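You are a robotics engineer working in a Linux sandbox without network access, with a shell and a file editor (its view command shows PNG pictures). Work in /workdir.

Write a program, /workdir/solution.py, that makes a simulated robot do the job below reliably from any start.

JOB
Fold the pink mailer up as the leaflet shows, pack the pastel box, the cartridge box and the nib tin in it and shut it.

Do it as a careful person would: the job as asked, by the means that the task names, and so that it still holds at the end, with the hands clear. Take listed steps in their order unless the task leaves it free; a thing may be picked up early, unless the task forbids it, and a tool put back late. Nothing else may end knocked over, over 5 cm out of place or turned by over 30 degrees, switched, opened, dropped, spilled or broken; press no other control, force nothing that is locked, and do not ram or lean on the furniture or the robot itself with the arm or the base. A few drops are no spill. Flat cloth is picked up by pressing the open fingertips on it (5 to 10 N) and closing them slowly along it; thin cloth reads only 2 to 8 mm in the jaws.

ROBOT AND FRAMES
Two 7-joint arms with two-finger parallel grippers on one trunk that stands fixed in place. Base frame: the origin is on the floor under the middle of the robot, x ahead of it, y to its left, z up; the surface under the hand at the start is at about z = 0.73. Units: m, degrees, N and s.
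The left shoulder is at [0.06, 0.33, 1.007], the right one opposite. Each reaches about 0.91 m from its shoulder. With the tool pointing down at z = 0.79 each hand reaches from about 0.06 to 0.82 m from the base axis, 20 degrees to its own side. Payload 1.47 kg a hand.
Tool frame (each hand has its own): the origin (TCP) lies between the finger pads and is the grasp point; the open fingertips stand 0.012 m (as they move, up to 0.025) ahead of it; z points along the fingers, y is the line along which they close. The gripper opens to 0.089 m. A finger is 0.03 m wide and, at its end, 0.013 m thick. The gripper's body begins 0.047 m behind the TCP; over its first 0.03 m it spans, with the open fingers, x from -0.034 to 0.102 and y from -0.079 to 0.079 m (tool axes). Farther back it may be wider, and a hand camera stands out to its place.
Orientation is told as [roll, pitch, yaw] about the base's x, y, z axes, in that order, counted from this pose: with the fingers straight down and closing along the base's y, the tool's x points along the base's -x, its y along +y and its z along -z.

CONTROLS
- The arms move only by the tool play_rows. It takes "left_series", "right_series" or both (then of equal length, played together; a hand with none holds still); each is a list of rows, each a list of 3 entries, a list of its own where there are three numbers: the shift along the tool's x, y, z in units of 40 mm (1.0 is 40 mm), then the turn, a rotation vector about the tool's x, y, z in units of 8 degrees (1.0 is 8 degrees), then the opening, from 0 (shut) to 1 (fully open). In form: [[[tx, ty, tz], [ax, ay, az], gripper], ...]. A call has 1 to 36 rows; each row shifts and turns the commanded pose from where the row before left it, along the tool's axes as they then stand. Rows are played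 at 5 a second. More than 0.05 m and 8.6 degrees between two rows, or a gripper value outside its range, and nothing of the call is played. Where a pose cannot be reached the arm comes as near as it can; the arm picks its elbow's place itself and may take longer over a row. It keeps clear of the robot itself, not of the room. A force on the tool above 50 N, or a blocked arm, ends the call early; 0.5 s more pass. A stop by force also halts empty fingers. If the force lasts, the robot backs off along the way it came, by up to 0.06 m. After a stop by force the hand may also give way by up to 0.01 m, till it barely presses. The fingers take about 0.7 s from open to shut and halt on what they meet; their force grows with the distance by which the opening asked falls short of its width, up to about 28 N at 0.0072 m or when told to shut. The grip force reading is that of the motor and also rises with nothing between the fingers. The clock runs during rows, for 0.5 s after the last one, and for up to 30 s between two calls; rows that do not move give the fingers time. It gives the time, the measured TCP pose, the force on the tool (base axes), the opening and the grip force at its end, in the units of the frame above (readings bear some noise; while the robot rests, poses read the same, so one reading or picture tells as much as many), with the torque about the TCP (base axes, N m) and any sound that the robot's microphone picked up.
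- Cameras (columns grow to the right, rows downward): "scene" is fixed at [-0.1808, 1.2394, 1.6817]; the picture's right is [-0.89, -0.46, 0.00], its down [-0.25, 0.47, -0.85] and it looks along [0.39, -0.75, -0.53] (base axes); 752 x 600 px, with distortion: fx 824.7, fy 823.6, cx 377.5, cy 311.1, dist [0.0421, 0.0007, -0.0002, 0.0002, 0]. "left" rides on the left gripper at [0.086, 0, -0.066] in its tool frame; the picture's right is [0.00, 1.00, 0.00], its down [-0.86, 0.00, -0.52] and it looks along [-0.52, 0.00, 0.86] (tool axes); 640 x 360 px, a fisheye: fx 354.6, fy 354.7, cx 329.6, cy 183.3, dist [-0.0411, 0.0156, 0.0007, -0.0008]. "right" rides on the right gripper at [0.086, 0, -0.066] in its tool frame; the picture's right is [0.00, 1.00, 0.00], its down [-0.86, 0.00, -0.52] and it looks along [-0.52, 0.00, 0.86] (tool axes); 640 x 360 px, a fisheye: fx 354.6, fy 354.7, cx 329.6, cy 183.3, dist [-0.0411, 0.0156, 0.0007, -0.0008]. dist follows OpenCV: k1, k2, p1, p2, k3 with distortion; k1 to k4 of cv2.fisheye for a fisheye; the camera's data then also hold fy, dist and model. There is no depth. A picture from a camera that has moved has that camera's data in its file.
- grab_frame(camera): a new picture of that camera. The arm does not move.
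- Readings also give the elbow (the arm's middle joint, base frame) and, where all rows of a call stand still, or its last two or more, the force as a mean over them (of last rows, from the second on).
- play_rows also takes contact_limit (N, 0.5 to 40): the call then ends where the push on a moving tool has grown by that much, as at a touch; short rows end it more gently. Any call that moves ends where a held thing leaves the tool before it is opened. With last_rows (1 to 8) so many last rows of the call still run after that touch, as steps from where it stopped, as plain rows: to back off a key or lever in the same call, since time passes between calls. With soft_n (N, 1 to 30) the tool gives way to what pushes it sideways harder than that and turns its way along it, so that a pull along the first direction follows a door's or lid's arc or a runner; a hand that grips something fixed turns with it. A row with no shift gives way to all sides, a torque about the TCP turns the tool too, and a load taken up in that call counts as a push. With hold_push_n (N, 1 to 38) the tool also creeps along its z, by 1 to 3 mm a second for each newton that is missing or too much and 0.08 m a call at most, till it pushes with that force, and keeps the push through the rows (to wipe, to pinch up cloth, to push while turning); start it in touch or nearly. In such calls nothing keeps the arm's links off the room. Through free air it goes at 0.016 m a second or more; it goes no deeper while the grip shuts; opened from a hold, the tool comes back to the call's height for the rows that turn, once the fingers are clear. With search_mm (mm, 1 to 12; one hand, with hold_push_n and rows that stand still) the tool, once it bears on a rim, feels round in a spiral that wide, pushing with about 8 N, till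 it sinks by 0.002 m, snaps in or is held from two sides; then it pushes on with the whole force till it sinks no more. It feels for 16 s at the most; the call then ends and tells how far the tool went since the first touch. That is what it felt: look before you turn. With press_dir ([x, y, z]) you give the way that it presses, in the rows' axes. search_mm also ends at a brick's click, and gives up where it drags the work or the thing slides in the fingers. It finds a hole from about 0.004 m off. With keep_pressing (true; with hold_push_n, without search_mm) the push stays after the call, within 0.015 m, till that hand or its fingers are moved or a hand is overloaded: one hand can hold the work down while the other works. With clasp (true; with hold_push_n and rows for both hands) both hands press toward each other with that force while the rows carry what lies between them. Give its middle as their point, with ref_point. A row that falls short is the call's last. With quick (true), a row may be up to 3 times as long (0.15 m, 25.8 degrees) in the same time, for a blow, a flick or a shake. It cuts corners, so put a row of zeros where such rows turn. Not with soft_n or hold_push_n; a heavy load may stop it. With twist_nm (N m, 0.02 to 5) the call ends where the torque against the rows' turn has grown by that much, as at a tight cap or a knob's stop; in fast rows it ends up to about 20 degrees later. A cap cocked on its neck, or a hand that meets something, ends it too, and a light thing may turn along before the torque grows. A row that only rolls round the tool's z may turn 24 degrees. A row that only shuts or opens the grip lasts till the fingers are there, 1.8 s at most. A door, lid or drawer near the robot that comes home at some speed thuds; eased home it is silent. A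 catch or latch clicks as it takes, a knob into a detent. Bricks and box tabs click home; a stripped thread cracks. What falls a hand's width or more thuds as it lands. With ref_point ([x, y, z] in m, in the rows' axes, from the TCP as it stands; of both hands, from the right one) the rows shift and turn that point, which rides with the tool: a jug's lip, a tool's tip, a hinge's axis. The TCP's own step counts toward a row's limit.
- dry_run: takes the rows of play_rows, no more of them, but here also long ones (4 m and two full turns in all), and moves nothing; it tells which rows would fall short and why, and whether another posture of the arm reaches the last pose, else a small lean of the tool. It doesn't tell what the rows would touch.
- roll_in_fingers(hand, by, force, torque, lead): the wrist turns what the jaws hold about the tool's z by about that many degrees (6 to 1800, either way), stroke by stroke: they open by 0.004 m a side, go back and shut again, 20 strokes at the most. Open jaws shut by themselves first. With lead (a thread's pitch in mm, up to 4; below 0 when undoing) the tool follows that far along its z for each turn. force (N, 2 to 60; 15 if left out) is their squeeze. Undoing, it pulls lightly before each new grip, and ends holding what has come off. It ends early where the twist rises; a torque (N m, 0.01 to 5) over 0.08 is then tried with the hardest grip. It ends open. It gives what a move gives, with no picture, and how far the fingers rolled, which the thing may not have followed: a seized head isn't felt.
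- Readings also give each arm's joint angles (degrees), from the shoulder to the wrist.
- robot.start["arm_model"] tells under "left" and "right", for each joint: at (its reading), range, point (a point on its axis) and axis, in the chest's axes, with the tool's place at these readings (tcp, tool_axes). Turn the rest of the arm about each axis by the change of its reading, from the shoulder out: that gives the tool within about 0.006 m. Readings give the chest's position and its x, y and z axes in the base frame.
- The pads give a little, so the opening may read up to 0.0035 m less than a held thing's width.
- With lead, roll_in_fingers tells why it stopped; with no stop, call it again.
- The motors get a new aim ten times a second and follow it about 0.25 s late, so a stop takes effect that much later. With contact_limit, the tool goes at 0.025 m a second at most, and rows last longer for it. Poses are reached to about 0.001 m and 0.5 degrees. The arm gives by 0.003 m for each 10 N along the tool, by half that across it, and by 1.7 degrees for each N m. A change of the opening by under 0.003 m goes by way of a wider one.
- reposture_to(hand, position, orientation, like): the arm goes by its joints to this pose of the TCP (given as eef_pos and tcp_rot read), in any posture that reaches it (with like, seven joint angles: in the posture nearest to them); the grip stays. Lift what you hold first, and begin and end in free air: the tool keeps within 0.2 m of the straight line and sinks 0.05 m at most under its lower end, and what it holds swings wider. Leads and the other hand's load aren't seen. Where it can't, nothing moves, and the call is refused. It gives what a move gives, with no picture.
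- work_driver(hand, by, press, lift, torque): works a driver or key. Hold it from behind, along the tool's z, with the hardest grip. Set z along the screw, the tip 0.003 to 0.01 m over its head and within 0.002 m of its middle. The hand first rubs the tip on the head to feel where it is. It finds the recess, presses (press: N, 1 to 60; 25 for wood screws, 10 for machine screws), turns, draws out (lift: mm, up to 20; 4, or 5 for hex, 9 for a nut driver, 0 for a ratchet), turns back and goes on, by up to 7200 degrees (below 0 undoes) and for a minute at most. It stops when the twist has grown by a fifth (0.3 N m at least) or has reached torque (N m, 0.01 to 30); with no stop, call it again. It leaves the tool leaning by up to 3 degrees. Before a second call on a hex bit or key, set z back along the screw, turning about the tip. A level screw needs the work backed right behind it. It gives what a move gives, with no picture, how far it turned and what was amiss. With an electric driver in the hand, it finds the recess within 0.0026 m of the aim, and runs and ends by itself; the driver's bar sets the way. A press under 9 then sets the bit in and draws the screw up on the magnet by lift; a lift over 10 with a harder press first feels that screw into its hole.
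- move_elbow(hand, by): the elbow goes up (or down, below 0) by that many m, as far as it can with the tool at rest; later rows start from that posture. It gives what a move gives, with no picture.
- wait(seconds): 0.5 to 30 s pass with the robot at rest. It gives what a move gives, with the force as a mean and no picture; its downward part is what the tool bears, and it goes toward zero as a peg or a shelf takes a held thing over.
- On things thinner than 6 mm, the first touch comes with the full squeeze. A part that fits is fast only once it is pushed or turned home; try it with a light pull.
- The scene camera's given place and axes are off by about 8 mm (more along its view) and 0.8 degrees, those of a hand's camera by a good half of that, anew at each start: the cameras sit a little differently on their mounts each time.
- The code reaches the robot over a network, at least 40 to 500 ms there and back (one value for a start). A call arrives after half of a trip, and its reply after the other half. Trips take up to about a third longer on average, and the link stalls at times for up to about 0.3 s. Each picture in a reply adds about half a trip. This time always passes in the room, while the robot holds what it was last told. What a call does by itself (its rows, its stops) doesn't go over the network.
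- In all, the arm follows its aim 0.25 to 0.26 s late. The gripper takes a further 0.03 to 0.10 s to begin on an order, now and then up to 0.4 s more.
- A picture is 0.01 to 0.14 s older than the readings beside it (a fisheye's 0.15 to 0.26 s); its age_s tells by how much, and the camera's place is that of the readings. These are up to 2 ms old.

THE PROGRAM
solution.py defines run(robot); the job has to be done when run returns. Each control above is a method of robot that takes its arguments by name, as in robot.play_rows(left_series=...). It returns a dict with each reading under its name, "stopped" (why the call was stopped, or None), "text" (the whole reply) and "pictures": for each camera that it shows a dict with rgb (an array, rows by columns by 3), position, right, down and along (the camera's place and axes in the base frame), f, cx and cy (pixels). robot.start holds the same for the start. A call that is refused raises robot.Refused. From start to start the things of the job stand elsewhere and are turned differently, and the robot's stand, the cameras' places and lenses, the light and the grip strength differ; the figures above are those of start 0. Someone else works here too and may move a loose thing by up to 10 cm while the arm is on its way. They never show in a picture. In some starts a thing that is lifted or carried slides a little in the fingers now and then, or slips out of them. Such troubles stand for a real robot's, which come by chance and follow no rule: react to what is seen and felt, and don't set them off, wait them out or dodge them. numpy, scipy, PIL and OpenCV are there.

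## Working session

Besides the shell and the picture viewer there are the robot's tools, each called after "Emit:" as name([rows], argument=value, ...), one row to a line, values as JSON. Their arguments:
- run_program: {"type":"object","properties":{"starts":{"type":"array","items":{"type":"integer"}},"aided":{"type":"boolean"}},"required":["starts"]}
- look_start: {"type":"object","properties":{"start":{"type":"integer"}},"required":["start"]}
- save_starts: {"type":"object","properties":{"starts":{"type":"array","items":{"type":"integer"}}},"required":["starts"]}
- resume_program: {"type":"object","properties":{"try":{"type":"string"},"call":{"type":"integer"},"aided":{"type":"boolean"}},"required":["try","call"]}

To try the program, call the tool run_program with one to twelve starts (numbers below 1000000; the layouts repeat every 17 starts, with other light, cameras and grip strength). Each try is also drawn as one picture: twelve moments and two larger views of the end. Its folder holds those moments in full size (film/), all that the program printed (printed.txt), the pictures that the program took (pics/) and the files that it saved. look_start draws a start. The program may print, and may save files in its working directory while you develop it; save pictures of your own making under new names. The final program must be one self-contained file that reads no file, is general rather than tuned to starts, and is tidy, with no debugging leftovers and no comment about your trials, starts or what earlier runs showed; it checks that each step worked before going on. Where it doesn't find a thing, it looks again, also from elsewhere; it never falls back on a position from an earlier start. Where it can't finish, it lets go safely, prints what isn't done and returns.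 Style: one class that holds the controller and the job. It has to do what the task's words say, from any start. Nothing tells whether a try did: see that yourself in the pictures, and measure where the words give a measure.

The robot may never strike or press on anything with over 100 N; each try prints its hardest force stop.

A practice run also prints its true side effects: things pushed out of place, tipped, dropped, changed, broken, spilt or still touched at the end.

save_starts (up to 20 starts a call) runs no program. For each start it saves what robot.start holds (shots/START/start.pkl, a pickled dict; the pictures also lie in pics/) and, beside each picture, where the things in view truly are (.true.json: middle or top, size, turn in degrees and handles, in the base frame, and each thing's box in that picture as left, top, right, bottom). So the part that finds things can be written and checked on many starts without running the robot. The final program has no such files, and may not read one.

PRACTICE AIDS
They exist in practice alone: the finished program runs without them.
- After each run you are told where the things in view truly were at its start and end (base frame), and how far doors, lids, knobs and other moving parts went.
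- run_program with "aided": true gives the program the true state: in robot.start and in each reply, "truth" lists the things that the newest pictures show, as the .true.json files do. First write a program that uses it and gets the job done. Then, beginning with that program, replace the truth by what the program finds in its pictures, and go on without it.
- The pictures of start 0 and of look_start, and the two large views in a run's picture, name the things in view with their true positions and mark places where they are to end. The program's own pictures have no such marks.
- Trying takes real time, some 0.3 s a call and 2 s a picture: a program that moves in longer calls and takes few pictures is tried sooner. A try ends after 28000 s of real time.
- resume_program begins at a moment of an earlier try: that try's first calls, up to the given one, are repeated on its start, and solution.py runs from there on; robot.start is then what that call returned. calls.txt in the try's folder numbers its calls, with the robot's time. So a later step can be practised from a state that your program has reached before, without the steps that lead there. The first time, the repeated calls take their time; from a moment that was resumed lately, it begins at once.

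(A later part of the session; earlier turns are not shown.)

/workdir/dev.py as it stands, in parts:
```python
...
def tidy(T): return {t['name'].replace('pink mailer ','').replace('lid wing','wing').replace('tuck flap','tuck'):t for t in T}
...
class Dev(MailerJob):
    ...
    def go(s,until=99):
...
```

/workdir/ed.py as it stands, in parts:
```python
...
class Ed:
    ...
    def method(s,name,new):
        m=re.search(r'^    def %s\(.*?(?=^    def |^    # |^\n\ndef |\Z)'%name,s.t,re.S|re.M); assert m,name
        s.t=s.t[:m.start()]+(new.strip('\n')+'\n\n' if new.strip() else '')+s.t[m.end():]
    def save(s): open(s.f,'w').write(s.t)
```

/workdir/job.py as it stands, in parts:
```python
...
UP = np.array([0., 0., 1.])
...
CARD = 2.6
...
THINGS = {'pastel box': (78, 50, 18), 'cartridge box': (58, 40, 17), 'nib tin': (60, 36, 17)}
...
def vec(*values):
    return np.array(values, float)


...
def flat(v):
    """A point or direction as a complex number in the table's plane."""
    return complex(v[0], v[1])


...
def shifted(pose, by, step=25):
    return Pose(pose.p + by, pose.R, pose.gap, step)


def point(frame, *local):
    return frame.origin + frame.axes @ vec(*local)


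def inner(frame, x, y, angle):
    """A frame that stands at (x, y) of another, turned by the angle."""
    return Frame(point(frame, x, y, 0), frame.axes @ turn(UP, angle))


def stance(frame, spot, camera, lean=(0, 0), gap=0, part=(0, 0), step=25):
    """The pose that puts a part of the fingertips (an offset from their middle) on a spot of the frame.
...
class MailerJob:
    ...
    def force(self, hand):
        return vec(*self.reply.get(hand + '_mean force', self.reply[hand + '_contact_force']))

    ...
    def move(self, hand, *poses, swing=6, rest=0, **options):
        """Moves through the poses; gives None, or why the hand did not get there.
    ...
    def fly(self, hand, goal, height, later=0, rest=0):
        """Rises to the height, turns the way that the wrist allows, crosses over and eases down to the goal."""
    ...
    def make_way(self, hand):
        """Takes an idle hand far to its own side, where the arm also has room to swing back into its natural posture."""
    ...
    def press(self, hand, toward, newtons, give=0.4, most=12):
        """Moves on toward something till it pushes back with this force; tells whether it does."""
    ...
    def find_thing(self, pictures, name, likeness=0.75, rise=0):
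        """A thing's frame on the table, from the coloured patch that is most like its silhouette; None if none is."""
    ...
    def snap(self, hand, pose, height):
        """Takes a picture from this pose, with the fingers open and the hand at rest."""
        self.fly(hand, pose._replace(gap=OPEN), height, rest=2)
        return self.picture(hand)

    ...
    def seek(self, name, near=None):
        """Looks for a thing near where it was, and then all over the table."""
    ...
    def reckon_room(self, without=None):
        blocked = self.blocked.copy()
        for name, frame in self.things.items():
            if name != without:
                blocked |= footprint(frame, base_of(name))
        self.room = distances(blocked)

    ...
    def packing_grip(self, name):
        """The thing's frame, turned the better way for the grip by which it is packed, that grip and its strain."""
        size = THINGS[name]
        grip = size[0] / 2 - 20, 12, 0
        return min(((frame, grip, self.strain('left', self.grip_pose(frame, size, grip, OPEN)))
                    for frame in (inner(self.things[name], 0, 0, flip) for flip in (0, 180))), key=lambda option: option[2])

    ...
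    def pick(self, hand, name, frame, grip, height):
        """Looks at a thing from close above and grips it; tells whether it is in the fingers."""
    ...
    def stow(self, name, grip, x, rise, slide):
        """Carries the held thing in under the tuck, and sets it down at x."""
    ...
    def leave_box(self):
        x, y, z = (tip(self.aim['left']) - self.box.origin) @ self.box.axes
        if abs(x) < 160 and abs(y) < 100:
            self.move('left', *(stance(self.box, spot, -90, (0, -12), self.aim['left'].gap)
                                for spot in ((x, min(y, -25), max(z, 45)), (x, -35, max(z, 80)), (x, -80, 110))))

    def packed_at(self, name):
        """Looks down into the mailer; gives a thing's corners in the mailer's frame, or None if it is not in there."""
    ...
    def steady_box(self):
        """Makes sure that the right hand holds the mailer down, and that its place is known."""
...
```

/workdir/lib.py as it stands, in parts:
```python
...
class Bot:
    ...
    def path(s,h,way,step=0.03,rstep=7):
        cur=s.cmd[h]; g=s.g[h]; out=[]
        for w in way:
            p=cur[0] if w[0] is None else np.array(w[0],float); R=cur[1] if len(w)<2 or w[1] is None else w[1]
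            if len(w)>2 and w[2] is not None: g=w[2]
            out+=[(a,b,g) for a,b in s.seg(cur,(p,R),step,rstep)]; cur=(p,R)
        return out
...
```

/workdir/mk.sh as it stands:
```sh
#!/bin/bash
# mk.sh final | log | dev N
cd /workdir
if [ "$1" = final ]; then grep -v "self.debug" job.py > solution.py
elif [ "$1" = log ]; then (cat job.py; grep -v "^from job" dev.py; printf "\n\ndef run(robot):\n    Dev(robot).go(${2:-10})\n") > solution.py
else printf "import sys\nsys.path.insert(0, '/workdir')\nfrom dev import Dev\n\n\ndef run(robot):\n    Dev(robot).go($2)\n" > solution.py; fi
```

```bash
cd /workdir; cat lg.sh; ls runs | tail -12; grep -n "MARK" runs/134_start78/log.txt; python3 t10.py 134; sed -n 1,40p ed.py
```

```text
#!/bin/bash
# lg.sh RUNDIR [all]
f=$(ls -d /workdir/runs/$1*)
for d in $f; do echo "== $d"; if [ -z "$2" ]; then grep -v "^  " $d/log.txt | grep -v "let_go.*left the tool" | cut -c1-250; else cut -c1-230 $d/log.txt | sed -e 's/ el=[0-9]*//' | awk "/$2/,/${3:-ZZZ}/"; fi; done
132_start72
132_start75
132_start78
132_start80
132_start83
133_start78
134_start69
134_start70
134_start78
134_start80
134_start81
134_start83
87:MARK after prepare [] call 92 t 192.4 wall 219
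110:MARK after fold_front [] call 115 t 265.5 wall 294
141:MARK after fold_back [] call 146 t 364.5 wall 394
161:MARK after fold_ears ['right'] call 167 t 414.6 wall 455
179:MARK after fold_ears ['left'] call 186 t 466.5 wall 507
217:MARK after fold_side ['left'] call 222 t 546.6 wall 607
254:MARK after fold_side ['right'] call 257 t 630.7 wall 695
293:MARK after fold_lid_flaps [] call 296 t 743.4 wall 819
357:MARK after pack [] call 357 t 868.2 wall 989
runs/134_start69
         345 set_down:755 tip=[ 19.4 -15.3  12.6] err=[0.7 0.2 0.6] F=[-0.6 -0.1 -0.6] gap=39.1
         346 set_down:761 tip=[ 19.5 -18.   26.6] err=[0.7 0.5 0.1] F=[-0.5 -0.7  0.4] gap=46.2
   ALL car [19.4 -7.7 12. ] yaw 0 tilt 1;
   349 cartridge x 19.3 y -6.8 yaw -0.2  span -0.8 39.4 like 0.96  true 19.4 -7.7 yaw 0.5 z 742
         361 set_down:755 tip=[-31.4 -16.7  24.1] err=[-0.5 -0.7  0.5] F=[-0.8  0.5 -0.2] gap=50.1
         362 set_down:757 tip=[  1.7 -14.4  24. ] err=[-0.2  1.6  0.4] F=[ 0.4 -0.6 -0.1] gap=50.1
         363 set_down:761 tip=[  2.7 -18.1  38.8] err=[0.8 1.  0.5] F=[0.8 0.3 0.1] gap=56.3
   ALL pas [ 1.9  1.4 12. ] yaw -1 tilt 0; car [46.5 -6.4 12. ] yaw -1 tilt 0;
   366 pastel x 1.5 y 2.4 yaw 0.0  span -23.5 26.5 like 0.95  true 1.9 1.4 yaw -0.5 z 742
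         378 set_down:755 tip=[-46.6 -14.3  25.8] err=[ 1.9  2.2 -0. ] F=[1.2 0.7 0.5] gap=36.3
         379 set_down:757 tip=[-46.3 -14.8  25.6] err=[ 0.5  1.7 -0.2] F=[ 0.8  0.2 -0.1] gap=36.3
         380 set_down:761 tip=[-45.4 -18.7  39.8] err=[ 1.4  0.7 -0.2] F=[ 2.2 -0.7 -0.4] gap=41.4
   ALL pas [ 0.9  1.5 12. ] yaw -1 tilt 0; car [46.6 -5.4 11. ] yaw 0 tilt 0; nib [-44.7  -6.8  11. ] yaw 0 tilt 0;
   383 nib x -46.1 y -5.9 yaw 3.7  span -66.0 -26.2 like 0.86  true -44.7 -6.8 yaw 0.5 z 741
      !  401 right let_go:996<shut:1393 stopped in row 6 (right hand): the held thing left the tool; the commanded pose is now the measu
runs/134_start70
         325 set_down:755 tip=[ 20.4 -16.   14. ] err=[ 0.3 -0.7  1. ] F=[ 0.3 -1.  -0.5] gap=39.7
         326 set_down:761 tip=[ 20.3 -17.6  28.2] err=[0.3 0.7 0.9] F=[-0.3  0.3 -0.5] gap=45.6
   ALL car [19.9 -7.2 12. ] yaw -1 tilt 0;
   329 cartridge x 20.4 y -4.4 yaw -0.3  span 0.3 40.6 like 0.95  true 19.9 -7.2 yaw -0.5 z 742
         341 set_down:755 tip=[-29.5 -16.2  25.2] err=[-0.3  0.4  0.6] F=[-0.  -0.4 -1.2] gap=49.8
         342 set_down:757 tip=[  3.4 -15.7  25.6] err=[0.9 0.8 1. ] F=[-0.7  0.2 -0.5] gap=49.8
         343 set_down:761 tip=[  2.4 -18.6  39.6] err=[-0.1  1.1  0.2] F=[ 1.  -0.4  0.1] gap=56.1
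   ALL pas [ 3.1 -1.4 12. ] yaw -1 tilt 0; car [48.9 -6.5 11. ] yaw -1 tilt 0;
   346 pastel x 3.9 y 1.2 yaw -0.4  span -21.4 29.1 like 0.94  true 3.1 -1.4 yaw -0.5 z 742
   ALL pas [ 3.1 -1.4 12. ] yaw -1 tilt 0; car [48.9 -6.5 12. ] yaw -1 tilt 0;
   356 nib x -291.2 y 183.4 yaw 35.8  span -323.3 -259.0 like 0.89  true -289.2 179.5 yaw 37.5 z 738
   ALL pas [ 3.1 -1.4 12. ] yaw -1 tilt 0; car [49.  -5.5 11. ] yaw -1 tilt 0;
   370 nib x -245.2 y -1.3 yaw 36.5  span -277.5 -212.9 like 0.92  true -244.1 -2.7 yaw 34.5 z 738
         386 set_down:755 tip=[-45.4 -16.1  25.8] err=[-0.3 -0.1 -0.7] F=[-1.   0.2 -0.6] gap=36.1
         387 set_down:757 tip=[-43.2 -15.9  26.7] err=[ 0.3 -0.   0.2] F=[0.7 0.7 0. ] gap=36.1
         388 set_down:761 tip=[-44.  -20.1  40.8] err=[-0.5 -1.  -0. ] F=[ 0.4  0.4 -0.3] gap=42.6
   ALL pas [ 3.2 -0.4 12. ] yaw 0 tilt 0; car [48.  -5.4 11. ] yaw 0 tilt 0; nib [-43.3  -9.4  11. ] yaw 0 tilt 0;
   391 nib x -43.9 y -5.2 yaw 4.5  span -64.2 -23.6 like 0.83  true -43.3 -9.4 yaw 0.5 z 741
      !  406 right let_go:996<shut:1393 stopped in row 6 (right hand): the held thing left the tool; the commanded pose is now the measu
runs/134_start78
         319 set_down:755 tip=[ 20.3 -14.3  12.5] err=[-0.1 -0.6  0.9] F=[ 0.7 -0.   0. ] gap=39.3
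         320 set_down:761 tip=[ 20.2 -16.8  26.5] err=[-0.2  0.   0.4] F=[-0.6  0.3  0.4] gap=46.4
   ALL car [20.6 -4.9 12. ] yaw -0 tilt 0;
   323 cartridge x 20.8 y -3.3 yaw -0.7  span 0.5 41.2 like 0.94  true 20.5 -4.9 yaw -0.2 z 742
         334 set_down:755 tip=[-29.2 -16.6  25.3] err=[ 0.3 -1.2  0.3] F=[-0.6 -0.3 -0.5] gap=50.0
         335 set_down:757 tip=[  2.7 -15.5  25.9] err=[ 0.7 -0.2  0.9] F=[ 0.5  0.4 -1.2] gap=50.0
         336 set_down:761 tip=[  1.8 -19.   40.5] err=[-0.2 -0.5  0.8] F=[-0.3 -0.2  0.3] gap=56.0
   ALL pas [ 2.3 -5.3 12. ] yaw 1 tilt 0; car [48.8 -5.  11. ] yaw -0 tilt 0;
   339 pastel x 1.6 y -4.7 yaw 2.6  span -25.1 28.4 like 0.93  true 2.3 -5.3 yaw 0.8 z 742
         351 set_down:755 tip=[-46.3 -14.9  25.3] err=[ 0.3 -0.5  0.4] F=[ 0.7 -0.5 -1.5] gap=36.0
         352 set_down:757 tip=[-44.3 -14.2  25.7] err=[0.7 0.2 0.8] F=[ 0.3  0.2 -0.7] gap=36.0
         353 set_down:761 tip=[-44.8 -17.2  39.9] err=[0.3 0.2 0.7] F=[-0.1  0.   0.2] gap=42.1
   ALL pas [ 1.3 -5.2 12. ] yaw 1 tilt 0; car [48.8 -5.  11. ] yaw -0 tilt 0; nib [-44.7  -8.6  11. ] yaw -0 tilt 0;
   356 nib x -45.4 y -5.9 yaw 5.6  span -66.2 -24.6 like 0.79  true -44.7 -8.6 yaw -0.2 z 741
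      !  369 right let_go:996<shut:1393 stopped in row 6 (right hand): the held thing left the tool; the commanded pose is now the measu
      !  Traceback (most recent call last):
runs/134_start80
         289 set_down:755 tip=[ 20.7 -13.9  13.3] err=[-0.1  0.   0.1] F=[ 0.5  0.  -0.3] gap=39.6
         290 set_down:761 tip=[ 20.9 -18.8  28.4] err=[ 0.1 -1.8  0.9] F=[-0.2  0.2 -0.3] gap=45.4
   ALL car [20.2 -5.5 12. ] yaw 0 tilt 0;
   293 cartridge x 21.2 y -3.4 yaw -0.3  span 1.0 41.3 like 0.92  true 20.2 -5.6 yaw 0.2 z 742
         304 set_down:755 tip=[-29.6 -14.8  25.4] err=[-0.6  0.5  0.4] F=[-0.1 -0.5  0.3] gap=49.9
         305 set_down:757 tip=[  2.3 -15.   25.1] err=[0.3 0.3 0.1] F=[-0.4 -0.4 -0.3] gap=49.9
         306 set_down:761 tip=[  2.7 -18.8  40.5] err=[ 0.7 -0.3  0.7] F=[ 0.1 -0.6 -0.6] gap=56.4
   ALL pas [ 2.2 -3.9 12. ] yaw -1 tilt 0; car [49.2 -3.9 11. ] yaw 0 tilt 0;
   309 pastel x 2.9 y -2.3 yaw -0.1  span -22.1 28.0 like 0.93  true 2.2 -4.0 yaw -0.8 z 742
         329 set_down:755 tip=[-44.7 -15.9  25.3] err=[ 0.3 -0.8 -0.5] F=[-0.1 -0.1 -0.8] gap=36.3
         330 set_down:757 tip=[-43.5 -14.8  25.1] err=[ 0.1  0.3 -0.7] F=[0.6 0.  0.3] gap=36.3
         331 set_down:761 tip=[-43.7 -17.8  39.5] err=[-0.1  0.3 -0.5] F=[ 0.1  0.1 -0.1] gap=42.2
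   ALL pas [ 2.2 -3.9 12. ] yaw -1 tilt 0; car [49.2 -3.9 11. ] yaw 0 tilt 0; nib [-43.8  -6.9  11. ] yaw 0 tilt 0;
   334 nib x -43.4 y -5.0 yaw 4.8  span -63.9 -23.0 like 0.83  true -43.8 -6.9 yaw 0.2 z 741
      !  351 right let_go:996<shut:1393 stopped in row 5 (right hand): the held thing left the tool; the commanded pose is now the measu
runs/134_start81
         320 set_down:755 tip=[ 20.3 -15.   12.5] err=[0.5 0.2 1.5] F=[-0.1  0.2 -0.3] gap=39.5
         321 set_down:761 tip=[ 19.8 -18.6  26.7] err=[ 0.  -0.4  1.1] F=[ 0.8  0.4 -0.3] gap=46.6
   ALL car [19.8 -7.4 12. ] yaw 0 tilt 0;
   324 cartridge x 20.6 y -4.9 yaw 0.4  span 0.4 40.8 like 0.94  true 19.8 -7.4 yaw 0.4 z 742
         336 set_down:755 tip=[-29.7 -15.3  24.9] err=[0.5 0.2 1.3] F=[-0.9  1.1 -0.5] gap=50.1
         337 set_down:757 tip=[  2.2 -15.   24.8] err=[0.7 0.5 1.2] F=[ 0.2  0.6 -0.8] gap=50.1
         338 set_down:761 tip=[  1.7 -17.4  39.1] err=[0.2 1.1 0.8] F=[0.8 0.5 0. ] gap=56.1
   ALL pas [ 1.5  1.1 12. ] yaw 0 tilt 0; car [48.7 -5.7 11. ] yaw 0 tilt 0;
   341 pastel x 2.4 y 3.4 yaw -0.4  span -22.9 27.7 like 0.94  true 1.6 1.1 yaw 0.4 z 742
         353 set_down:755 tip=[-45.7 -14.8  25. ] err=[0.9 0.8 1.1] F=[-0.5  0.4 -0.4] gap=36.0
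         354 set_down:757 tip=[-43.8 -15.1  25.3] err=[1.3 0.5 1.4] F=[ 0.3 -0.4 -0.1] gap=36.0
         355 set_down:761 tip=[-44.1 -17.8  39.2] err=[1.  0.9 1. ] F=[ 0.4  1.2 -0.9] gap=41.8
   ALL pas [ 1.5  1.1 12. ] yaw 0 tilt 0; car [47.7 -5.7 11. ] yaw 0 tilt 0; nib [-44.2  -8.   11. ] yaw -1 tilt 0;
   358 nib x -43.9 y -6.4 yaw 4.6  span -64.2 -23.5 like 0.85  true -44.2 -8.0 yaw -0.6 z 741
      !  377 right let_go:996<shut:1393 stopped in row 6 (right hand): the held thing left the tool; the commanded pose is now the measu
runs/134_start83
         325 set_down:755 tip=[ 19.8 -15.2  14.8] err=[-0.2 -0.1  1.9] F=[-0.2  0.   0.1] gap=39.3
         326 set_down:761 tip=[ 19.7 -18.5  29.7] err=[-0.3 -0.3  2.2] F=[1.  0.1 0. ] gap=46.5
   ALL car [20.2 -6.7 12. ] yaw 0 tilt 0;
   329 cartridge x 20.1 y -5.6 yaw 1.0  span -0.4 40.6 like 0.95  true 20.2 -6.6 yaw 0.3 z 742
         341 set_down:755 tip=[-29.  -15.6  24.9] err=[ 0.2 -0.2  1.8] F=[ 0.4  0.1 -2.7] gap=49.9
         342 set_down:757 tip=[  4.6 -15.5  23.6] err=[ 1.5 -0.1  0.5] F=[-0.2 -0.3 -0.4] gap=49.9
         343 set_down:761 tip=[  3.6 -19.5  38.1] err=[ 0.5 -1.   0.3] F=[-0.  -0.5  1. ] gap=55.6
   ALL pas [ 3.3  0.5 12. ] yaw 0 tilt 0; car [50.2 -5.1 11. ] yaw 0 tilt 0;
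   346 pastel x 3.8 y 3.0 yaw 0.3  span -21.4 29.0 like 0.94  true 3.3 0.6 yaw 0.3 z 742
         358 set_down:755 tip=[-44.1 -15.6  27.4] err=[-0.2 -1.7  2. ] F=[ 0.2 -0.  -0.5] gap=36.3
         359 set_down:757 tip=[-42.1 -15.8  26.6] err=[ 0.3 -1.9  1.2] F=[ 0.6 -1.  -0.8] gap=36.3
         360 set_down:761 tip=[-42.5 -18.8  41. ] err=[-0.1 -1.9  1.3] F=[-0.4 -0.2 -0.2] gap=42.1
   ALL pas [ 3.3  0.5 12. ] yaw 0 tilt 0; car [50.2 -5.1 11. ] yaw 0 tilt 0; nib [-41.9  -8.9  11. ] yaw 0 tilt 0;
   363 nib x -42.8 y -7.2 yaw 4.6  span -63.1 -22.4 like 0.85  true -41.8 -8.9 yaw 0.3 z 741
      !  380 right let_go:996<shut:1393 stopped in row 5 (right hand): the held thing left the tool; the commanded pose is now the measu
import re
class Ed:
    def __init__(s,f='/workdir/job.py'): s.f=f; s.t=open(f).read()
    def rep(s,a,b):
        assert s.t.count(a)==1,(s.t.count(a),a); s.t=s.t.replace(a,b)
    def method(s,name,new):
        m=re.search(r'^    def %s\(.*?(?=^    def |^    # |^\n\ndef |\Z)'%name,s.t,re.S|re.M); assert m,name
        s.t=s.t[:m.start()]+(new.strip('\n')+'\n\n' if new.strip() else '')+s.t[m.end():]
    def save(s): open(s.f,'w').write(s.t)
```

```bash
cd /workdir; cat > solution.py <<'EOF'
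import sys
sys.path.insert(0, '/workdir')
from dev import *

class T(Dev):
    def drag(s,x,top,push,by):
        def finger(y,z,step=8): return stance(s.box,(x,y,z),-90,(0,-12),0,(0,-15),step)
        s.fly('left',finger(-40,110),200)
        s.move('left',finger(-38,top+14,20),finger(-38,top+4,5),rest=1)
        s.press('left',-UP,push,most=9)
        s.move('left',shifted(s.aim['left'],by*s.box.axes[:,1],3),rest=2)
        s.move('left',shifted(s.aim['left'],10*UP,5))
        s.leave_box()
        s.packed_at('pastel box')
def run(robot):
    s=T(robot)
    s.drag(1,20.6,3,6)
    s.drag(1,20.6,8,6)
    s.go(10)
EOF
```

```text
(no output)
```

Emit:
resume_program(try="134_start78", call=357, aided=true)

```text
start 78: the program crashed; ended at 863 s after 0 calls; force stops 4, the hardest at 68 N; side effects: none; picture: runs/135_start78/film.png
truly, at the start (base frame, m): pink mailer middle [0.561, -0.242, 0.731], turned -81.0 degrees; pastel box middle [0.435, -0.066, 0.739], turned 110.0 degrees; pink mailer inside top [0.565, -0.242, 0.733], turned -81.0 degrees; cartridge box middle [0.487, 0.033, 0.738], turned 105.0 degrees; nib tin middle [0.597, 0.026, 0.738], turned 0.0 degrees; pink mailer right front ear middle [0.504, -0.359, 0.731], turned to -0.0 degrees (shut 90.0, open 0.0); pink mailer right outer wall middle [0.58, -0.357, 0.731], turned to -0.0 degrees (shut 90.0, open 0.0); pink mailer right wall top middle [0.585, -0.387, 0.731], turned to -0.0 degrees (shut 90.0, open 0.0); pink mailer right inner wall middle [0.589, -0.417, 0.731], turned to -0.0 degrees (shut 90.0, open 0.0); pink mailer front wall middle [0.486, -0.255, 0.731], turned to 0.0 degrees (shut 90.0, open 0.0); yellow art marker cap middle [0.479, 0.135,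 0.74], turned 102.0 degrees; album spacer middle [0.476, -0.595, 0.747], turned -90.0 degrees; album spacer middle [0.432, -0.595, 0.747], turned -90.0 degrees; blue art marker cap middle [0.457, 0.186, 0.74], turned 102.0 degrees; album spacer middle [0.52, -0.595, 0.747], turned -90.0 degrees; pink mailer right back ear middle [0.652, -0.335, 0.731], turned to 0.0 degrees (shut 90.0, open 0.0)
truly, at the end (base frame, m): pink mailer middle [0.479, -0.12, 0.731], turned -75.0 degrees; pastel box middle [0.476, -0.122, 0.742], turned -171.0 degrees; pink mailer inside top [0.483, -0.119, 0.733], turned -75.0 degrees; cartridge box middle [0.481, -0.168, 0.741], turned -172.0 degrees; nib tin middle [0.466, -0.075, 0.741], turned 8.0 degrees; pink mailer right front ear middle [0.45, -0.237, 0.756], turned to -17.5 degrees (shut 90.0, open 0.0); pink mailer right outer wall middle [0.51, -0.232, 0.732], turned to 0.2 degrees (shut 90.0, open 0.0); pink mailer right wall top middle [0.518, -0.262, 0.732], turned to 0.0 degrees (shut 90.0, open 0.0); pink mailer right inner wall middle [0.526, -0.291, 0.732], turned to -0.0 degrees (shut 90.0, open 0.0); pink mailer right back ear middle [0.58, -0.203, 0.732], turned to 0.6 degrees (shut 90.0, open 0.0); pink mailer front wall middle [0.428, -0.134, 0.758], turned to 81.3 degrees (shut 90.0, open 0.0); pink mailer back wall middle [0.553, -0.1, 0.732], turned to 0.2 degrees (shut 90.0, open 0.0); pink mailer right lid wing middle [0.651, -0.174, 0.732], turned to 0.1 degrees (shut 90.0, open 0.0); pink mailer lid middle [0.625, -0.08, 0.732], turned to 0.1 degrees (shut 90.0, open 0.0); pink mailer left front ear middle [0.394, -0.034, 0.756], turned to -17.5 degrees (shut 90.0, open 0.0); pink mailer left outer wall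 middle [0.449, -0.008, 0.732], turned to 0.4 degrees (shut 90.0, open 0.0)
truly, parts that move: pink mailer right front ear turns from 90 (shut) to 0 (open) degrees: -0 at the start, -34.4 to -0 on the way, -17.5 at the end; pink mailer right outer wall turns from 90 (shut) to 0 (open) degrees: -0 at the start, -0 to 0.3 on the way, 0.2 at the end; pink mailer right wall top turns from 90 (shut) to 0 (open) degrees: -0 at the start, -0.2 to 0.2 on the way, 0 at the end; pink mailer right inner wall turns from 90 (shut) to 0 (open) degrees: -0 at the start, -0 to 0.2 on the way, -0 at the end; pink mailer front wall turns from 90 (shut) to 0 (open) degrees: 0 at the start, -0.1 to 149.8 on the way, 81.3 at the end; pink mailer right back ear turns from 90 (shut) to 0 (open) degrees: 0 at the start, 0 to 0.7 on the way, 0.6 at the end; pink mailer left front ear turns from 90 (shut) to 0 (open) degrees: -0 at the start, -34.4 to 0.1 on the way, -17.5 at the end; pink mailer left outer wall turns from 90 (shut) to 0 (open) degrees: -0 at the start, -0 to 0.5 on the way, 0.4 at the end
Traceback (most recent call last):
  File "solution.py", line 17, in run
    s.drag(1,20.6,3,6)
    ~~~~~~^^^^^^^^^^^^
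  File "solution.py", line 8, in drag
    s.fly('left',finger(-40,110),200)
                 ~~~~~~^^^^^^^^^
  File "solution.py", line 7, in finger
    def finger(y,z,step=8): return stance(s.box,(x,y,z),-90,(0,-12),0,(0,-15),step)
                                   ~~~~~~^^^^^^^^^^^^^^^^^^^^^^^^^^^^^^^^^^^^^^^^^^
  File "/workdir/job.py", line 133, in stance
    side, up = frame.axes @ heading(camera), frame.axes[:, 2]
               ^^^^^^^^^^
AttributeError: 'NoneType' object has no attribute 'axes'
```

```bash
cd /workdir; cat > solution.py <<'EOF'
import sys
sys.path.insert(0, '/workdir')
from dev import *

class T(Dev):
    def where(s,name):
        t=tidy(s.robot.grab_frame(camera='scene')['truth']); t=t.get(name) or tidy(s.robot.grab_frame(camera='left')['truth'])[name]
        print(name,t['centre'],t['yaw']); return inner(s.table,1000*t['centre'][0],1000*t['centre'][1],0)
    def drag(s,name,push,by,lean):
        F=s.where(name); top=THINGS[name][2]
        def finger(x,z,step=8): return stance(F,(x,0,z),180,(-lean,0),0,(-15*bool(lean),0),step)
        s.fly('left',finger(-10,60),100)
        s.move('left',finger(-10,top+14,20),finger(-10,top+4,5),rest=1)
        s.press('left',-UP,push,most=12); print(s.force('left'))
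        s.move('left',shifted(s.aim['left'],vec(by,0,0),3),rest=2); print(s.force('left'))
        s.move('left',shifted(s.aim['left'],10*UP,5),shifted(s.aim['left'],60*UP,25))
        s.where(name)
def run(robot):
    s=T(robot)
    s.make_way('right')
    s.drag('pastel box',3,10,12)
    s.drag('pastel box',8,10,12)
    s.drag('pastel box',5,10,0)
    s.drag('cartridge box',5,10,12)
    s.drag('nib tin',5,10,12)
EOF
```

```text
(no output)
```

Emit:
run_program(starts=[78], aided=true)

```text
start 78: the program ran to its end; ended at 70 s after 51 calls; force stops 0; side effects: none; picture: runs/136_start78/film.png
truly, at the start (base frame, m): pink mailer middle [0.561, -0.242, 0.731], turned -81.0 degrees; pastel box middle [0.435, -0.066, 0.739], turned 110.0 degrees; pink mailer inside top [0.565, -0.242, 0.733], turned -81.0 degrees; cartridge box middle [0.487, 0.033, 0.738], turned 105.0 degrees; nib tin middle [0.597, 0.026, 0.738], turned 0.0 degrees; pink mailer right front ear middle [0.504, -0.359, 0.731], turned to -0.0 degrees (shut 90.0, open 0.0); pink mailer right outer wall middle [0.58, -0.357, 0.731], turned to -0.0 degrees (shut 90.0, open 0.0); pink mailer right wall top middle [0.585, -0.387, 0.731], turned to -0.0 degrees (shut 90.0, open 0.0); pink mailer right inner wall middle [0.589, -0.417, 0.731], turned to -0.0 degrees (shut 90.0, open 0.0); pink mailer front wall middle [0.486, -0.255, 0.731], turned to 0.0 degrees (shut 90.0, open 0.0); yellow art marker cap middle [0.479, 0.135, 0.74], turned 102.0 degrees; album spacer middle [0.476, -0.595, 0.747], turned -90.0 degrees; album spacer middle [0.432, -0.595, 0.747], turned -90.0 degrees; blue art marker cap middle [0.457, 0.186, 0.74], turned 102.0 degrees; album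 spacer middle [0.52, -0.595, 0.747], turned -90.0 degrees; pink mailer right back ear middle [0.652, -0.335, 0.731], turned to 0.0 degrees (shut 90.0, open 0.0)
truly, at the end (base frame, m): pink mailer middle [0.566, -0.242, 0.732], turned -83.0 degrees; pastel box middle [0.465, -0.067, 0.739], turned 110.0 degrees; pink mailer inside top [0.57, -0.241, 0.733], turned -83.0 degrees; cartridge box middle [0.495, 0.032, 0.738], turned 105.0 degrees; nib tin middle [0.605, 0.025, 0.738], turned 0.0 degrees; pink mailer left inner wall middle [0.544, -0.066, 0.732], turned to 0.0 degrees (shut 90.0, open 0.0); teal art marker cap middle [0.57, 0.139, 0.74], turned 82.0 degrees; pink mailer left wall top middle [0.548, -0.096, 0.732], turned to 0.0 degrees (shut 90.0, open 0.0); pink mailer left back ear middle [0.628, -0.127, 0.732], turned to 0.0 degrees (shut 90.0, open 0.0); pink mailer left outer wall middle [0.552, -0.127, 0.732], turned to -0.0 degrees (shut 90.0, open 0.0); orange art marker cap middle [0.586, 0.191, 0.74], turned 89.0 degrees; yellow art marker cap middle [0.479, 0.135, 0.74], turned 102.0 degrees; pink mailer left lid wing middle [0.705, -0.127, 0.732], turned to 0.0 degrees (shut 90.0, open 0.0); pink mailer left front ear middle [0.479, -0.146, 0.732], turned to 0.0 degrees (shut 90.0, open 0.0); purple art marker cap middle [0.58, 0.242, 0.74], turned 98.0 degrees; blue art marker cap middle [0.457, 0.186, 0.74], turned 102.0 degrees
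truly, parts that move: pink mailer right front ear turns from 90 (shut) to 0 (open) degrees: -0 at the start, -0 to -0 on the way, -0 at the end; pink mailer right outer wall turns from 90 (shut) to 0 (open) degrees: -0 at the start, -0 to -0 on the way, -0 at the end; pink mailer right wall top turns from 90 (shut) to 0 (open) degrees: -0 at the start, -0 to -0 on the way, -0 at the end; pink mailer right inner wall turns from 90 (shut) to 0 (open) degrees: -0 at the start, -0 to -0 on the way, -0 at the end; pink mailer front wall turns from 90 (shut) to 0 (open) degrees: 0 at the start, 0 to 0 on the way, 0 at the end; pink mailer right back ear turns from 90 (shut) to 0 (open) degrees: 0 at the start, 0 to 0 on the way, 0 at the end; pink mailer left front ear turns from 90 (shut) to 0 (open) degrees: -0 at the start, -0 to -0 on the way, 0 at the end; pink mailer left inner wall turns from 90 (shut) to 0 (open) degrees: -0 at the start, -0 to -0 on the way, 0 at the end
pastel box [0.435, -0.066, 0.739] 110.0
[-0.5  0.3  2.6]
[-1.5  0.1  2.7]
pastel box [0.445, -0.067, 0.739] 110.0
pastel box [0.445, -0.067, 0.739] 110.0
[-2.   3.1  7.9]
[-2.9 -0.1  7. ]
pastel box [0.454, -0.067, 0.739] 110.0
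pastel box [0.454, -0.067, 0.739] 110.0
[-0.7  1.1  4.7]
[-0.9 -0.5  5. ]
pastel box [0.465, -0.067, 0.739] 110.0
cartridge box [0.487, 0.033, 0.738] 105.0
[-1.   0.9  4.5]
[-2.5 -0.3  5.5]
cartridge box [0.495, 0.032, 0.738] 105.0
nib tin [0.597, 0.026, 0.738] 0.0
[-0.8  0.5  4.3]
[-1.6  0.4  4.5]
nib tin [0.605, 0.025, 0.738] 0.0
```

```bash
cd /workdir; cp job.py job_v8.py; cat > /tmp/e.py <<'EOF'
import sys; sys.path.insert(0,'/workdir')
from ed import Ed
e=Ed()
e.method('packed_at','''
    def packed_at(self, name):
        """Looks down into the mailer; gives a thing's middle in the mailer's frame, or None if it is not in there."""
        self.steady_box()
        for x, likeness in ((0, 0.78), (-45, 0.6)):
            frame = self.find_thing([self.snap('left', stance(self.box, (x, 10, 205), -90), 205)], name, likeness, CARD)
            if frame:
                middle = (frame.origin - self.box.origin) @ self.box.axes
                return middle if all(abs(middle[:2]) < (66, 36)) else None
        return None

    def drag_back(self, name, x, by):
        """Drags a packed thing by its top, away from the front wall."""
        def finger(rise, step):
            return stance(self.box, (x, -38, CARD + THINGS[name][2] + rise), -90, (0, -12), 0, (0, -15), step)
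        self.fly('left', finger(90, 25), 200)
        self.move('left', finger(14, 20), finger(3, 5), rest=1)
        self.press('left', -UP, 4, most=9)
        self.move('left', shifted(self.aim['left'], (by + 1) * self.box.axes[:, 1], 3), rest=2)
        self.move('left', shifted(self.aim['left'], 10 * UP, 5))
        self.leave_box()
''')
e.method('pack_thing','''
    def pack_thing(self, name, x, rise, slide=0):
        """Sets a thing into the mailer, clear of the tuck flap's way; gives the x of its left side there."""
        length, width, _ = THINGS[name]
        for _ in range(6):
            self.steady_box()
            self.reckon_room(name)
            frame, grip, _ = self.packing_grip(name)
            if not self.pick('left', name, frame, grip, 185):
                continue
            self.stow(name, grip, x, rise, slide)
            middle = self.packed_at(name)
            for _ in range(2):
                if middle is not None and middle[1] - length / 2 < -39:
                    self.drag_back(name, middle[0], length / 2 - 33 - middle[1])
                    middle = self.packed_at(name)
            if middle is not None:
                del self.things[name]
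                return middle[0] - width / 2
            self.things[name] = self.seek(name, flat(point(self.box, -200, 0, 0)))
        raise RuntimeError(f'the {name} could not be packed')
''')
e.save()
EOF
python3 /tmp/e.py; ./mk.sh log; sed -i 's/middle\[1\] - length \/ 2 < -39:/middle[1] - length \/ 2 < -35.5:/' solution.py; grep -n "35.5" solution.py; python3 -m py_compile solution.py
```

```text
1385:                if middle is not None and middle[1] - length / 2 < -35.5:
```

Emit:
run_program(starts=[78,85,86], aided=true)

```text
start 78: the program ran to its end; ended at 889 s after 381 calls; force stops 0; side effects: none; picture: runs/137_start78/film.png
truly, at the start (base frame, m): pink mailer middle [0.561, -0.242, 0.731], turned -81.0 degrees; pastel box middle [0.435, -0.066, 0.739], turned 110.0 degrees; pink mailer inside top [0.565, -0.242, 0.733], turned -81.0 degrees; cartridge box middle [0.487, 0.033, 0.738], turned 105.0 degrees; nib tin middle [0.597, 0.026, 0.738], turned 0.0 degrees; pink mailer right front ear middle [0.504, -0.359, 0.731], turned to -0.0 degrees (shut 90.0, open 0.0); pink mailer right outer wall middle [0.58, -0.357, 0.731], turned to -0.0 degrees (shut 90.0, open 0.0); pink mailer right wall top middle [0.585, -0.387, 0.731], turned to -0.0 degrees (shut 90.0, open 0.0); pink mailer right inner wall middle [0.589, -0.417, 0.731], turned to -0.0 degrees (shut 90.0, open 0.0); pink mailer front wall middle [0.486, -0.255, 0.731], turned to 0.0 degrees (shut 90.0, open 0.0); yellow art marker cap middle [0.479, 0.135, 0.74], turned 102.0 degrees; album spacer middle [0.476, -0.595, 0.747], turned -90.0 degrees; album spacer middle [0.432, -0.595, 0.747], turned -90.0 degrees; blue art marker cap middle [0.457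, 0.186, 0.74], turned 102.0 degrees; album spacer middle [0.52, -0.595, 0.747], turned -90.0 degrees; pink mailer right back ear middle [0.652, -0.335, 0.731], turned to 0.0 degrees (shut 90.0, open 0.0)
truly, at the end (base frame, m): pink mailer middle [0.476, -0.124, 0.731], turned -86.0 degrees; pastel box middle [0.477, -0.127, 0.742], turned -177.0 degrees; pink mailer inside top [0.48, -0.123, 0.733], turned -86.0 degrees; cartridge box middle [0.47, -0.173, 0.741], turned 3.0 degrees; nib tin middle [0.467, -0.082, 0.741], turned 3.0 degrees; pink mailer lid middle [0.477, -0.124, 0.784], turned to 91.4 degrees (shut 90.0, open 0.0); pink mailer left wall top middle [0.471, -0.039, 0.787], turned to 76.0 degrees (shut 90.0, open 0.0); pink mailer front wall middle [0.427, -0.127, 0.759], turned to 89.0 degrees (shut 90.0, open 0.0); pink mailer tuck flap middle [0.43, -0.127, 0.758], turned to 88.1 degrees (shut 90.0, open 0.0); pink mailer left lid wing middle [0.473, -0.048, 0.764], turned to 93.8 degrees (shut 90.0, open 0.0); pink mailer left inner wall middle [0.471, -0.042, 0.761], turned to 103.1 degrees (shut 90.0, open 0.0); pink mailer left front ear middle [0.443, -0.041, 0.758], turned to 89.4 degrees (shut 90.0, open 0.0); pink mailer left outer wall middle [0.471, -0.035, 0.759], turned to 89.7 degrees (shut 90.0, open 0.0); pink mailer right wall top middle [0.482, -0.209, 0.787], turned to 78.5 degrees (shut 90.0, open 0.0); pink mailer back wall middle [0.525, -0.121, 0.759], turned to 91.4 degrees (shut 90.0, open 0.0); pink mailer right lid wing middle [0.482, -0.199, 0.764], turned to 93.9 degrees (shut 90.0, open 0.0)
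truly, parts that move: pink mailer right front ear turns from 90 (shut) to 0 (open) degrees: -0 at the start, -27.9 to 172 on the way, 89.4 at the end; pink mailer right outer wall turns from 90 (shut) to 0 (open) degrees: -0 at the start, -0 to 90.5 on the way, 89.6 at the end; pink mailer right wall top turns from 90 (shut) to 0 (open) degrees: -0 at the start, -0 to 81.6 on the way, 78.5 at the end; pink mailer right inner wall turns from 90 (shut) to 0 (open) degrees: -0 at the start, -0 to 123.4 on the way, 100.6 at the end; pink mailer front wall turns from 90 (shut) to 0 (open) degrees: 0 at the start, -0.1 to 146.4 on the way, 89 at the end; pink mailer right back ear turns from 90 (shut) to 0 (open) degrees: 0 at the start, -39 to 146.4 on the way, 89.4 at the end; pink mailer left front ear turns from 90 (shut) to 0 (open) degrees: -0 at the start, -27.9 to 172 on the way, 89.4 at the end; pink mailer left outer wall turns from 90 (shut) to 0 (open) degrees: -0 at the start, -11.7 to 90.5 on the way, 89.7 at the end
DONE 10

start 85: the program ran to its end; ended at 1049 s after 414 calls; force stops 0; side effects: none; picture: runs/137_start85/film.png
truly, at the start (base frame, m): pink mailer middle [0.336, -0.126, 0.731], turned -103.0 degrees; pastel box middle [0.499, 0.161, 0.739], turned -111.0 degrees; pink mailer inside top [0.34, -0.126, 0.733], turned -103.0 degrees; cartridge box middle [0.599, 0.105, 0.738], turned -114.0 degrees; nib tin middle [0.302, 0.188, 0.738], turned -58.0 degrees; teal art marker cap middle [0.42, 0.289, 0.74], turned 82.0 degrees; orange art marker cap middle [0.436, 0.341, 0.74], turned 89.0 degrees; purple art marker cap middle [0.43, 0.392, 0.74], turned 98.0 degrees; yellow art marker cap middle [0.328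, 0.286, 0.74], turned 102.0 degrees; blue art marker cap middle [0.307, 0.336, 0.74], turned 102.0 degrees; green art marker cap middle [0.429, 0.446, 0.74], turned 80.0 degrees; pink mailer back wall middle [0.411, -0.143, 0.731], turned to -0.0 degrees (shut 90.0, open 0.0); pink mailer lid middle [0.484, -0.159, 0.731], turned to -0.0 degrees (shut 90.0, open 0.0); red art marker cap middle [0.317, 0.397, 0.74], turned 87.0 degrees; pink mailer left lid wing middle [0.506, -0.065, 0.731], turned to 0.0 degrees (shut 90.0, open 0.0); pink mailer left back ear middle [0.433, -0.039, 0.731], turned to 0.0 degrees (shut 90.0, open 0.0)
truly, at the end (base frame, m): pink mailer middle [0.493, -0.021, 0.731], turned -89.0 degrees; pastel box middle [0.491, -0.026, 0.742], turned -179.0 degrees; pink mailer inside top [0.497, -0.021, 0.733], turned -89.0 degrees; cartridge box middle [0.485, -0.071, 0.741], turned -179.0 degrees; nib tin middle [0.481, 0.021, 0.741], turned 0.0 degrees; pink mailer lid middle [0.493, -0.021, 0.784], turned to 91.4 degrees (shut 90.0, open 0.0); pink mailer left wall top middle [0.492, 0.064, 0.787], turned to 77.2 degrees (shut 90.0, open 0.0); pink mailer front wall middle [0.443, -0.022, 0.759], turned to 88.7 degrees (shut 90.0, open 0.0); pink mailer tuck flap middle [0.447, -0.022, 0.758], turned to 88.1 degrees (shut 90.0, open 0.0); pink mailer left lid wing middle [0.493, 0.054, 0.764], turned to 94.6 degrees (shut 90.0, open 0.0); pink mailer left front ear middle [0.464, 0.064, 0.758], turned to 89.4 degrees (shut 90.0, open 0.0); pink mailer left inner wall middle [0.492, 0.06, 0.761], turned to 101.9 degrees (shut 90.0, open 0.0); pink mailer left outer wall middle [0.492, 0.067, 0.759], turned to 89.6 degrees (shut 90.0, open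 0.0); pink mailer right wall top middle [0.494, -0.106, 0.787], turned to 80.5 degrees (shut 90.0, open 0.0); pink mailer back wall middle [0.541, -0.021, 0.759], turned to 91.4 degrees (shut 90.0, open 0.0); pink mailer right lid wing middle [0.495, -0.096, 0.764], turned to 95.1 degrees (shut 90.0, open 0.0)
truly, parts that move: pink mailer back wall turns from 90 (shut) to 0 (open) degrees: -0 at the start, -0 to 92.9 on the way, 91.4 at the end; pink mailer lid turns from 90 (shut) to 0 (open) degrees: -0 at the start, -5.7 to 91.4 on the way, 91.4 at the end; pink mailer left lid wing turns from 90 (shut) to 0 (open) degrees: 0 at the start, 0 to 172 on the way, 94.6 at the end; pink mailer left back ear turns from 90 (shut) to 0 (open) degrees: 0 at the start, -33.8 to 147.6 on the way, 89.4 at the end; pink mailer left inner wall turns from 90 (shut) to 0 (open) degrees: -0 at the start, -0 to 123.7 on the way, 101.9 at the end; pink mailer left wall top turns from 90 (shut) to 0 (open) degrees: -0 at the start, -0.3 to 82.5 on the way, 77.2 at the end; pink mailer right lid wing turns from 90 (shut) to 0 (open) degrees: 0 at the start, -0.1 to 172 on the way, 95.1 at the end; pink mailer tuck flap turns from 90 (shut) to 0 (open) degrees: -0 at the start, -0 to 111.3 on the way, 88.1 at the end
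DONE 10

start 86: the program ran to its end; ended at 283 s after 125 calls; force stops 0; side effects: none; picture: runs/137_start86/film.png
truly, at the start (base frame, m): pink mailer middle [0.638, -0.342, 0.731], turned -170.0 degrees; pastel box middle [0.448, 0.005, 0.739], turned 169.0 degrees; pink mailer inside top [0.639, -0.346, 0.733], turned -170.0 degrees; cartridge box middle [0.75, -0.039, 0.738], turned -73.0 degrees; nib tin middle [0.592, -0.019, 0.738], turned -21.0 degrees; yellow art marker cap middle [0.479, 0.135, 0.74], turned 102.0 degrees; pink mailer right inner wall middle [0.464, -0.372, 0.731], turned to -0.0 degrees (shut 90.0, open 0.0); pink mailer right wall top middle [0.493, -0.367, 0.731], turned to -0.0 degrees (shut 90.0, open 0.0); blue art marker cap middle [0.457, 0.186, 0.74], turned 102.0 degrees; pink mailer right outer wall middle [0.524, -0.362, 0.731], turned to -0.0 degrees (shut 90.0, open 0.0); pink mailer right back ear middle [0.546, -0.434, 0.731], turned to 0.0 degrees (shut 90.0, open 0.0); pink mailer right front ear middle [0.52, -0.286, 0.731], turned to -0.0 degrees (shut 90.0, open 0.0); teal art marker cap middle [0.57, 0.139, 0.74], turned 82.0 degrees; red art marker cap middle [0.467, 0.247, 0.74], turned 87.0 degrees; album spacer middle [0.432, -0.595, 0.747], turned -90.0 degrees; album spacer middle [0.476, -0.595, 0.747], turned -90.0 degrees
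truly, at the end (base frame, m): pink mailer middle [0.627, -0.378, 0.732], turned -152.0 degrees; pastel box middle [0.682, 0.288, 0.739], turned -90.0 degrees; pink mailer inside top [0.629, -0.381, 0.733], turned -152.0 degrees; cartridge box middle [0.69, 0.108, 0.738], turned -90.0 degrees; nib tin middle [0.682, 0.195, 0.738], turned -90.0 degrees; marker stand middle [0.55, 0.44, 0.761], turned -90.0 degrees; pink mailer right lid wing middle [0.614, -0.557, 0.732], turned to 0.3 degrees (shut 90.0, open 0.0); pink mailer right back ear middle [0.569, -0.494, 0.732], turned to 0.1 degrees (shut 90.0, open 0.0); pink mailer back wall middle [0.663, -0.445, 0.732], turned to -0.1 degrees (shut 90.0, open 0.0); pink mailer lid middle [0.699, -0.511, 0.732], turned to 0.0 degrees (shut 90.0, open 0.0); album spacer middle [0.563, -0.612, 0.747], turned -96.0 degrees; pink art marker cap middle [0.456, 0.292, 0.74], turned 103.0 degrees; album spacer middle [0.519, -0.607, 0.747], turned -96.0 degrees; pink mailer right outer wall middle [0.525, -0.433, 0.732], turned to 0.0 degrees (shut 90.0, open 0.0); pink mailer tuck flap middle [0.733, -0.574, 0.732], turned to 0.0 degrees (shut 90.0, open 0.0); pink mailer right wall top middle [0.498, -0.447, 0.732], turned to -0.0 degrees (shut 90.0, open 0.0)
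truly, parts that move: pink mailer right inner wall turns from 90 (shut) to 0 (open) degrees: -0 at the start, -0 to 0.1 on the way, 0 at the end; pink mailer right wall top turns from 90 (shut) to 0 (open) degrees: -0 at the start, -0.1 to -0 on the way, -0 at the end; pink mailer right outer wall turns from 90 (shut) to 0 (open) degrees: -0 at the start, -0 to -0 on the way, 0 at the end; pink mailer right back ear turns from 90 (shut) to 0 (open) degrees: 0 at the start, 0 to 0.1 on the way, 0.1 at the end; pink mailer right front ear turns from 90 (shut) to 0 (open) degrees: -0 at the start, -0 to 0.1 on the way, 0.1 at the end; pink mailer front wall turns from 90 (shut) to 0 (open) degrees: 0 at the start, 0 to 0.3 on the way, 0 at the end; pink mailer left front ear turns from 90 (shut) to 0 (open) degrees: -0 at the start, -0 to 1 on the way, 1 at the end; pink mailer left inner wall turns from 90 (shut) to 0 (open) degrees: -0 at the start, -0 to -0 on the way, -0 at the end
FAILED laying the blank out RuntimeError('no push brings the blank to the front of the table')
```

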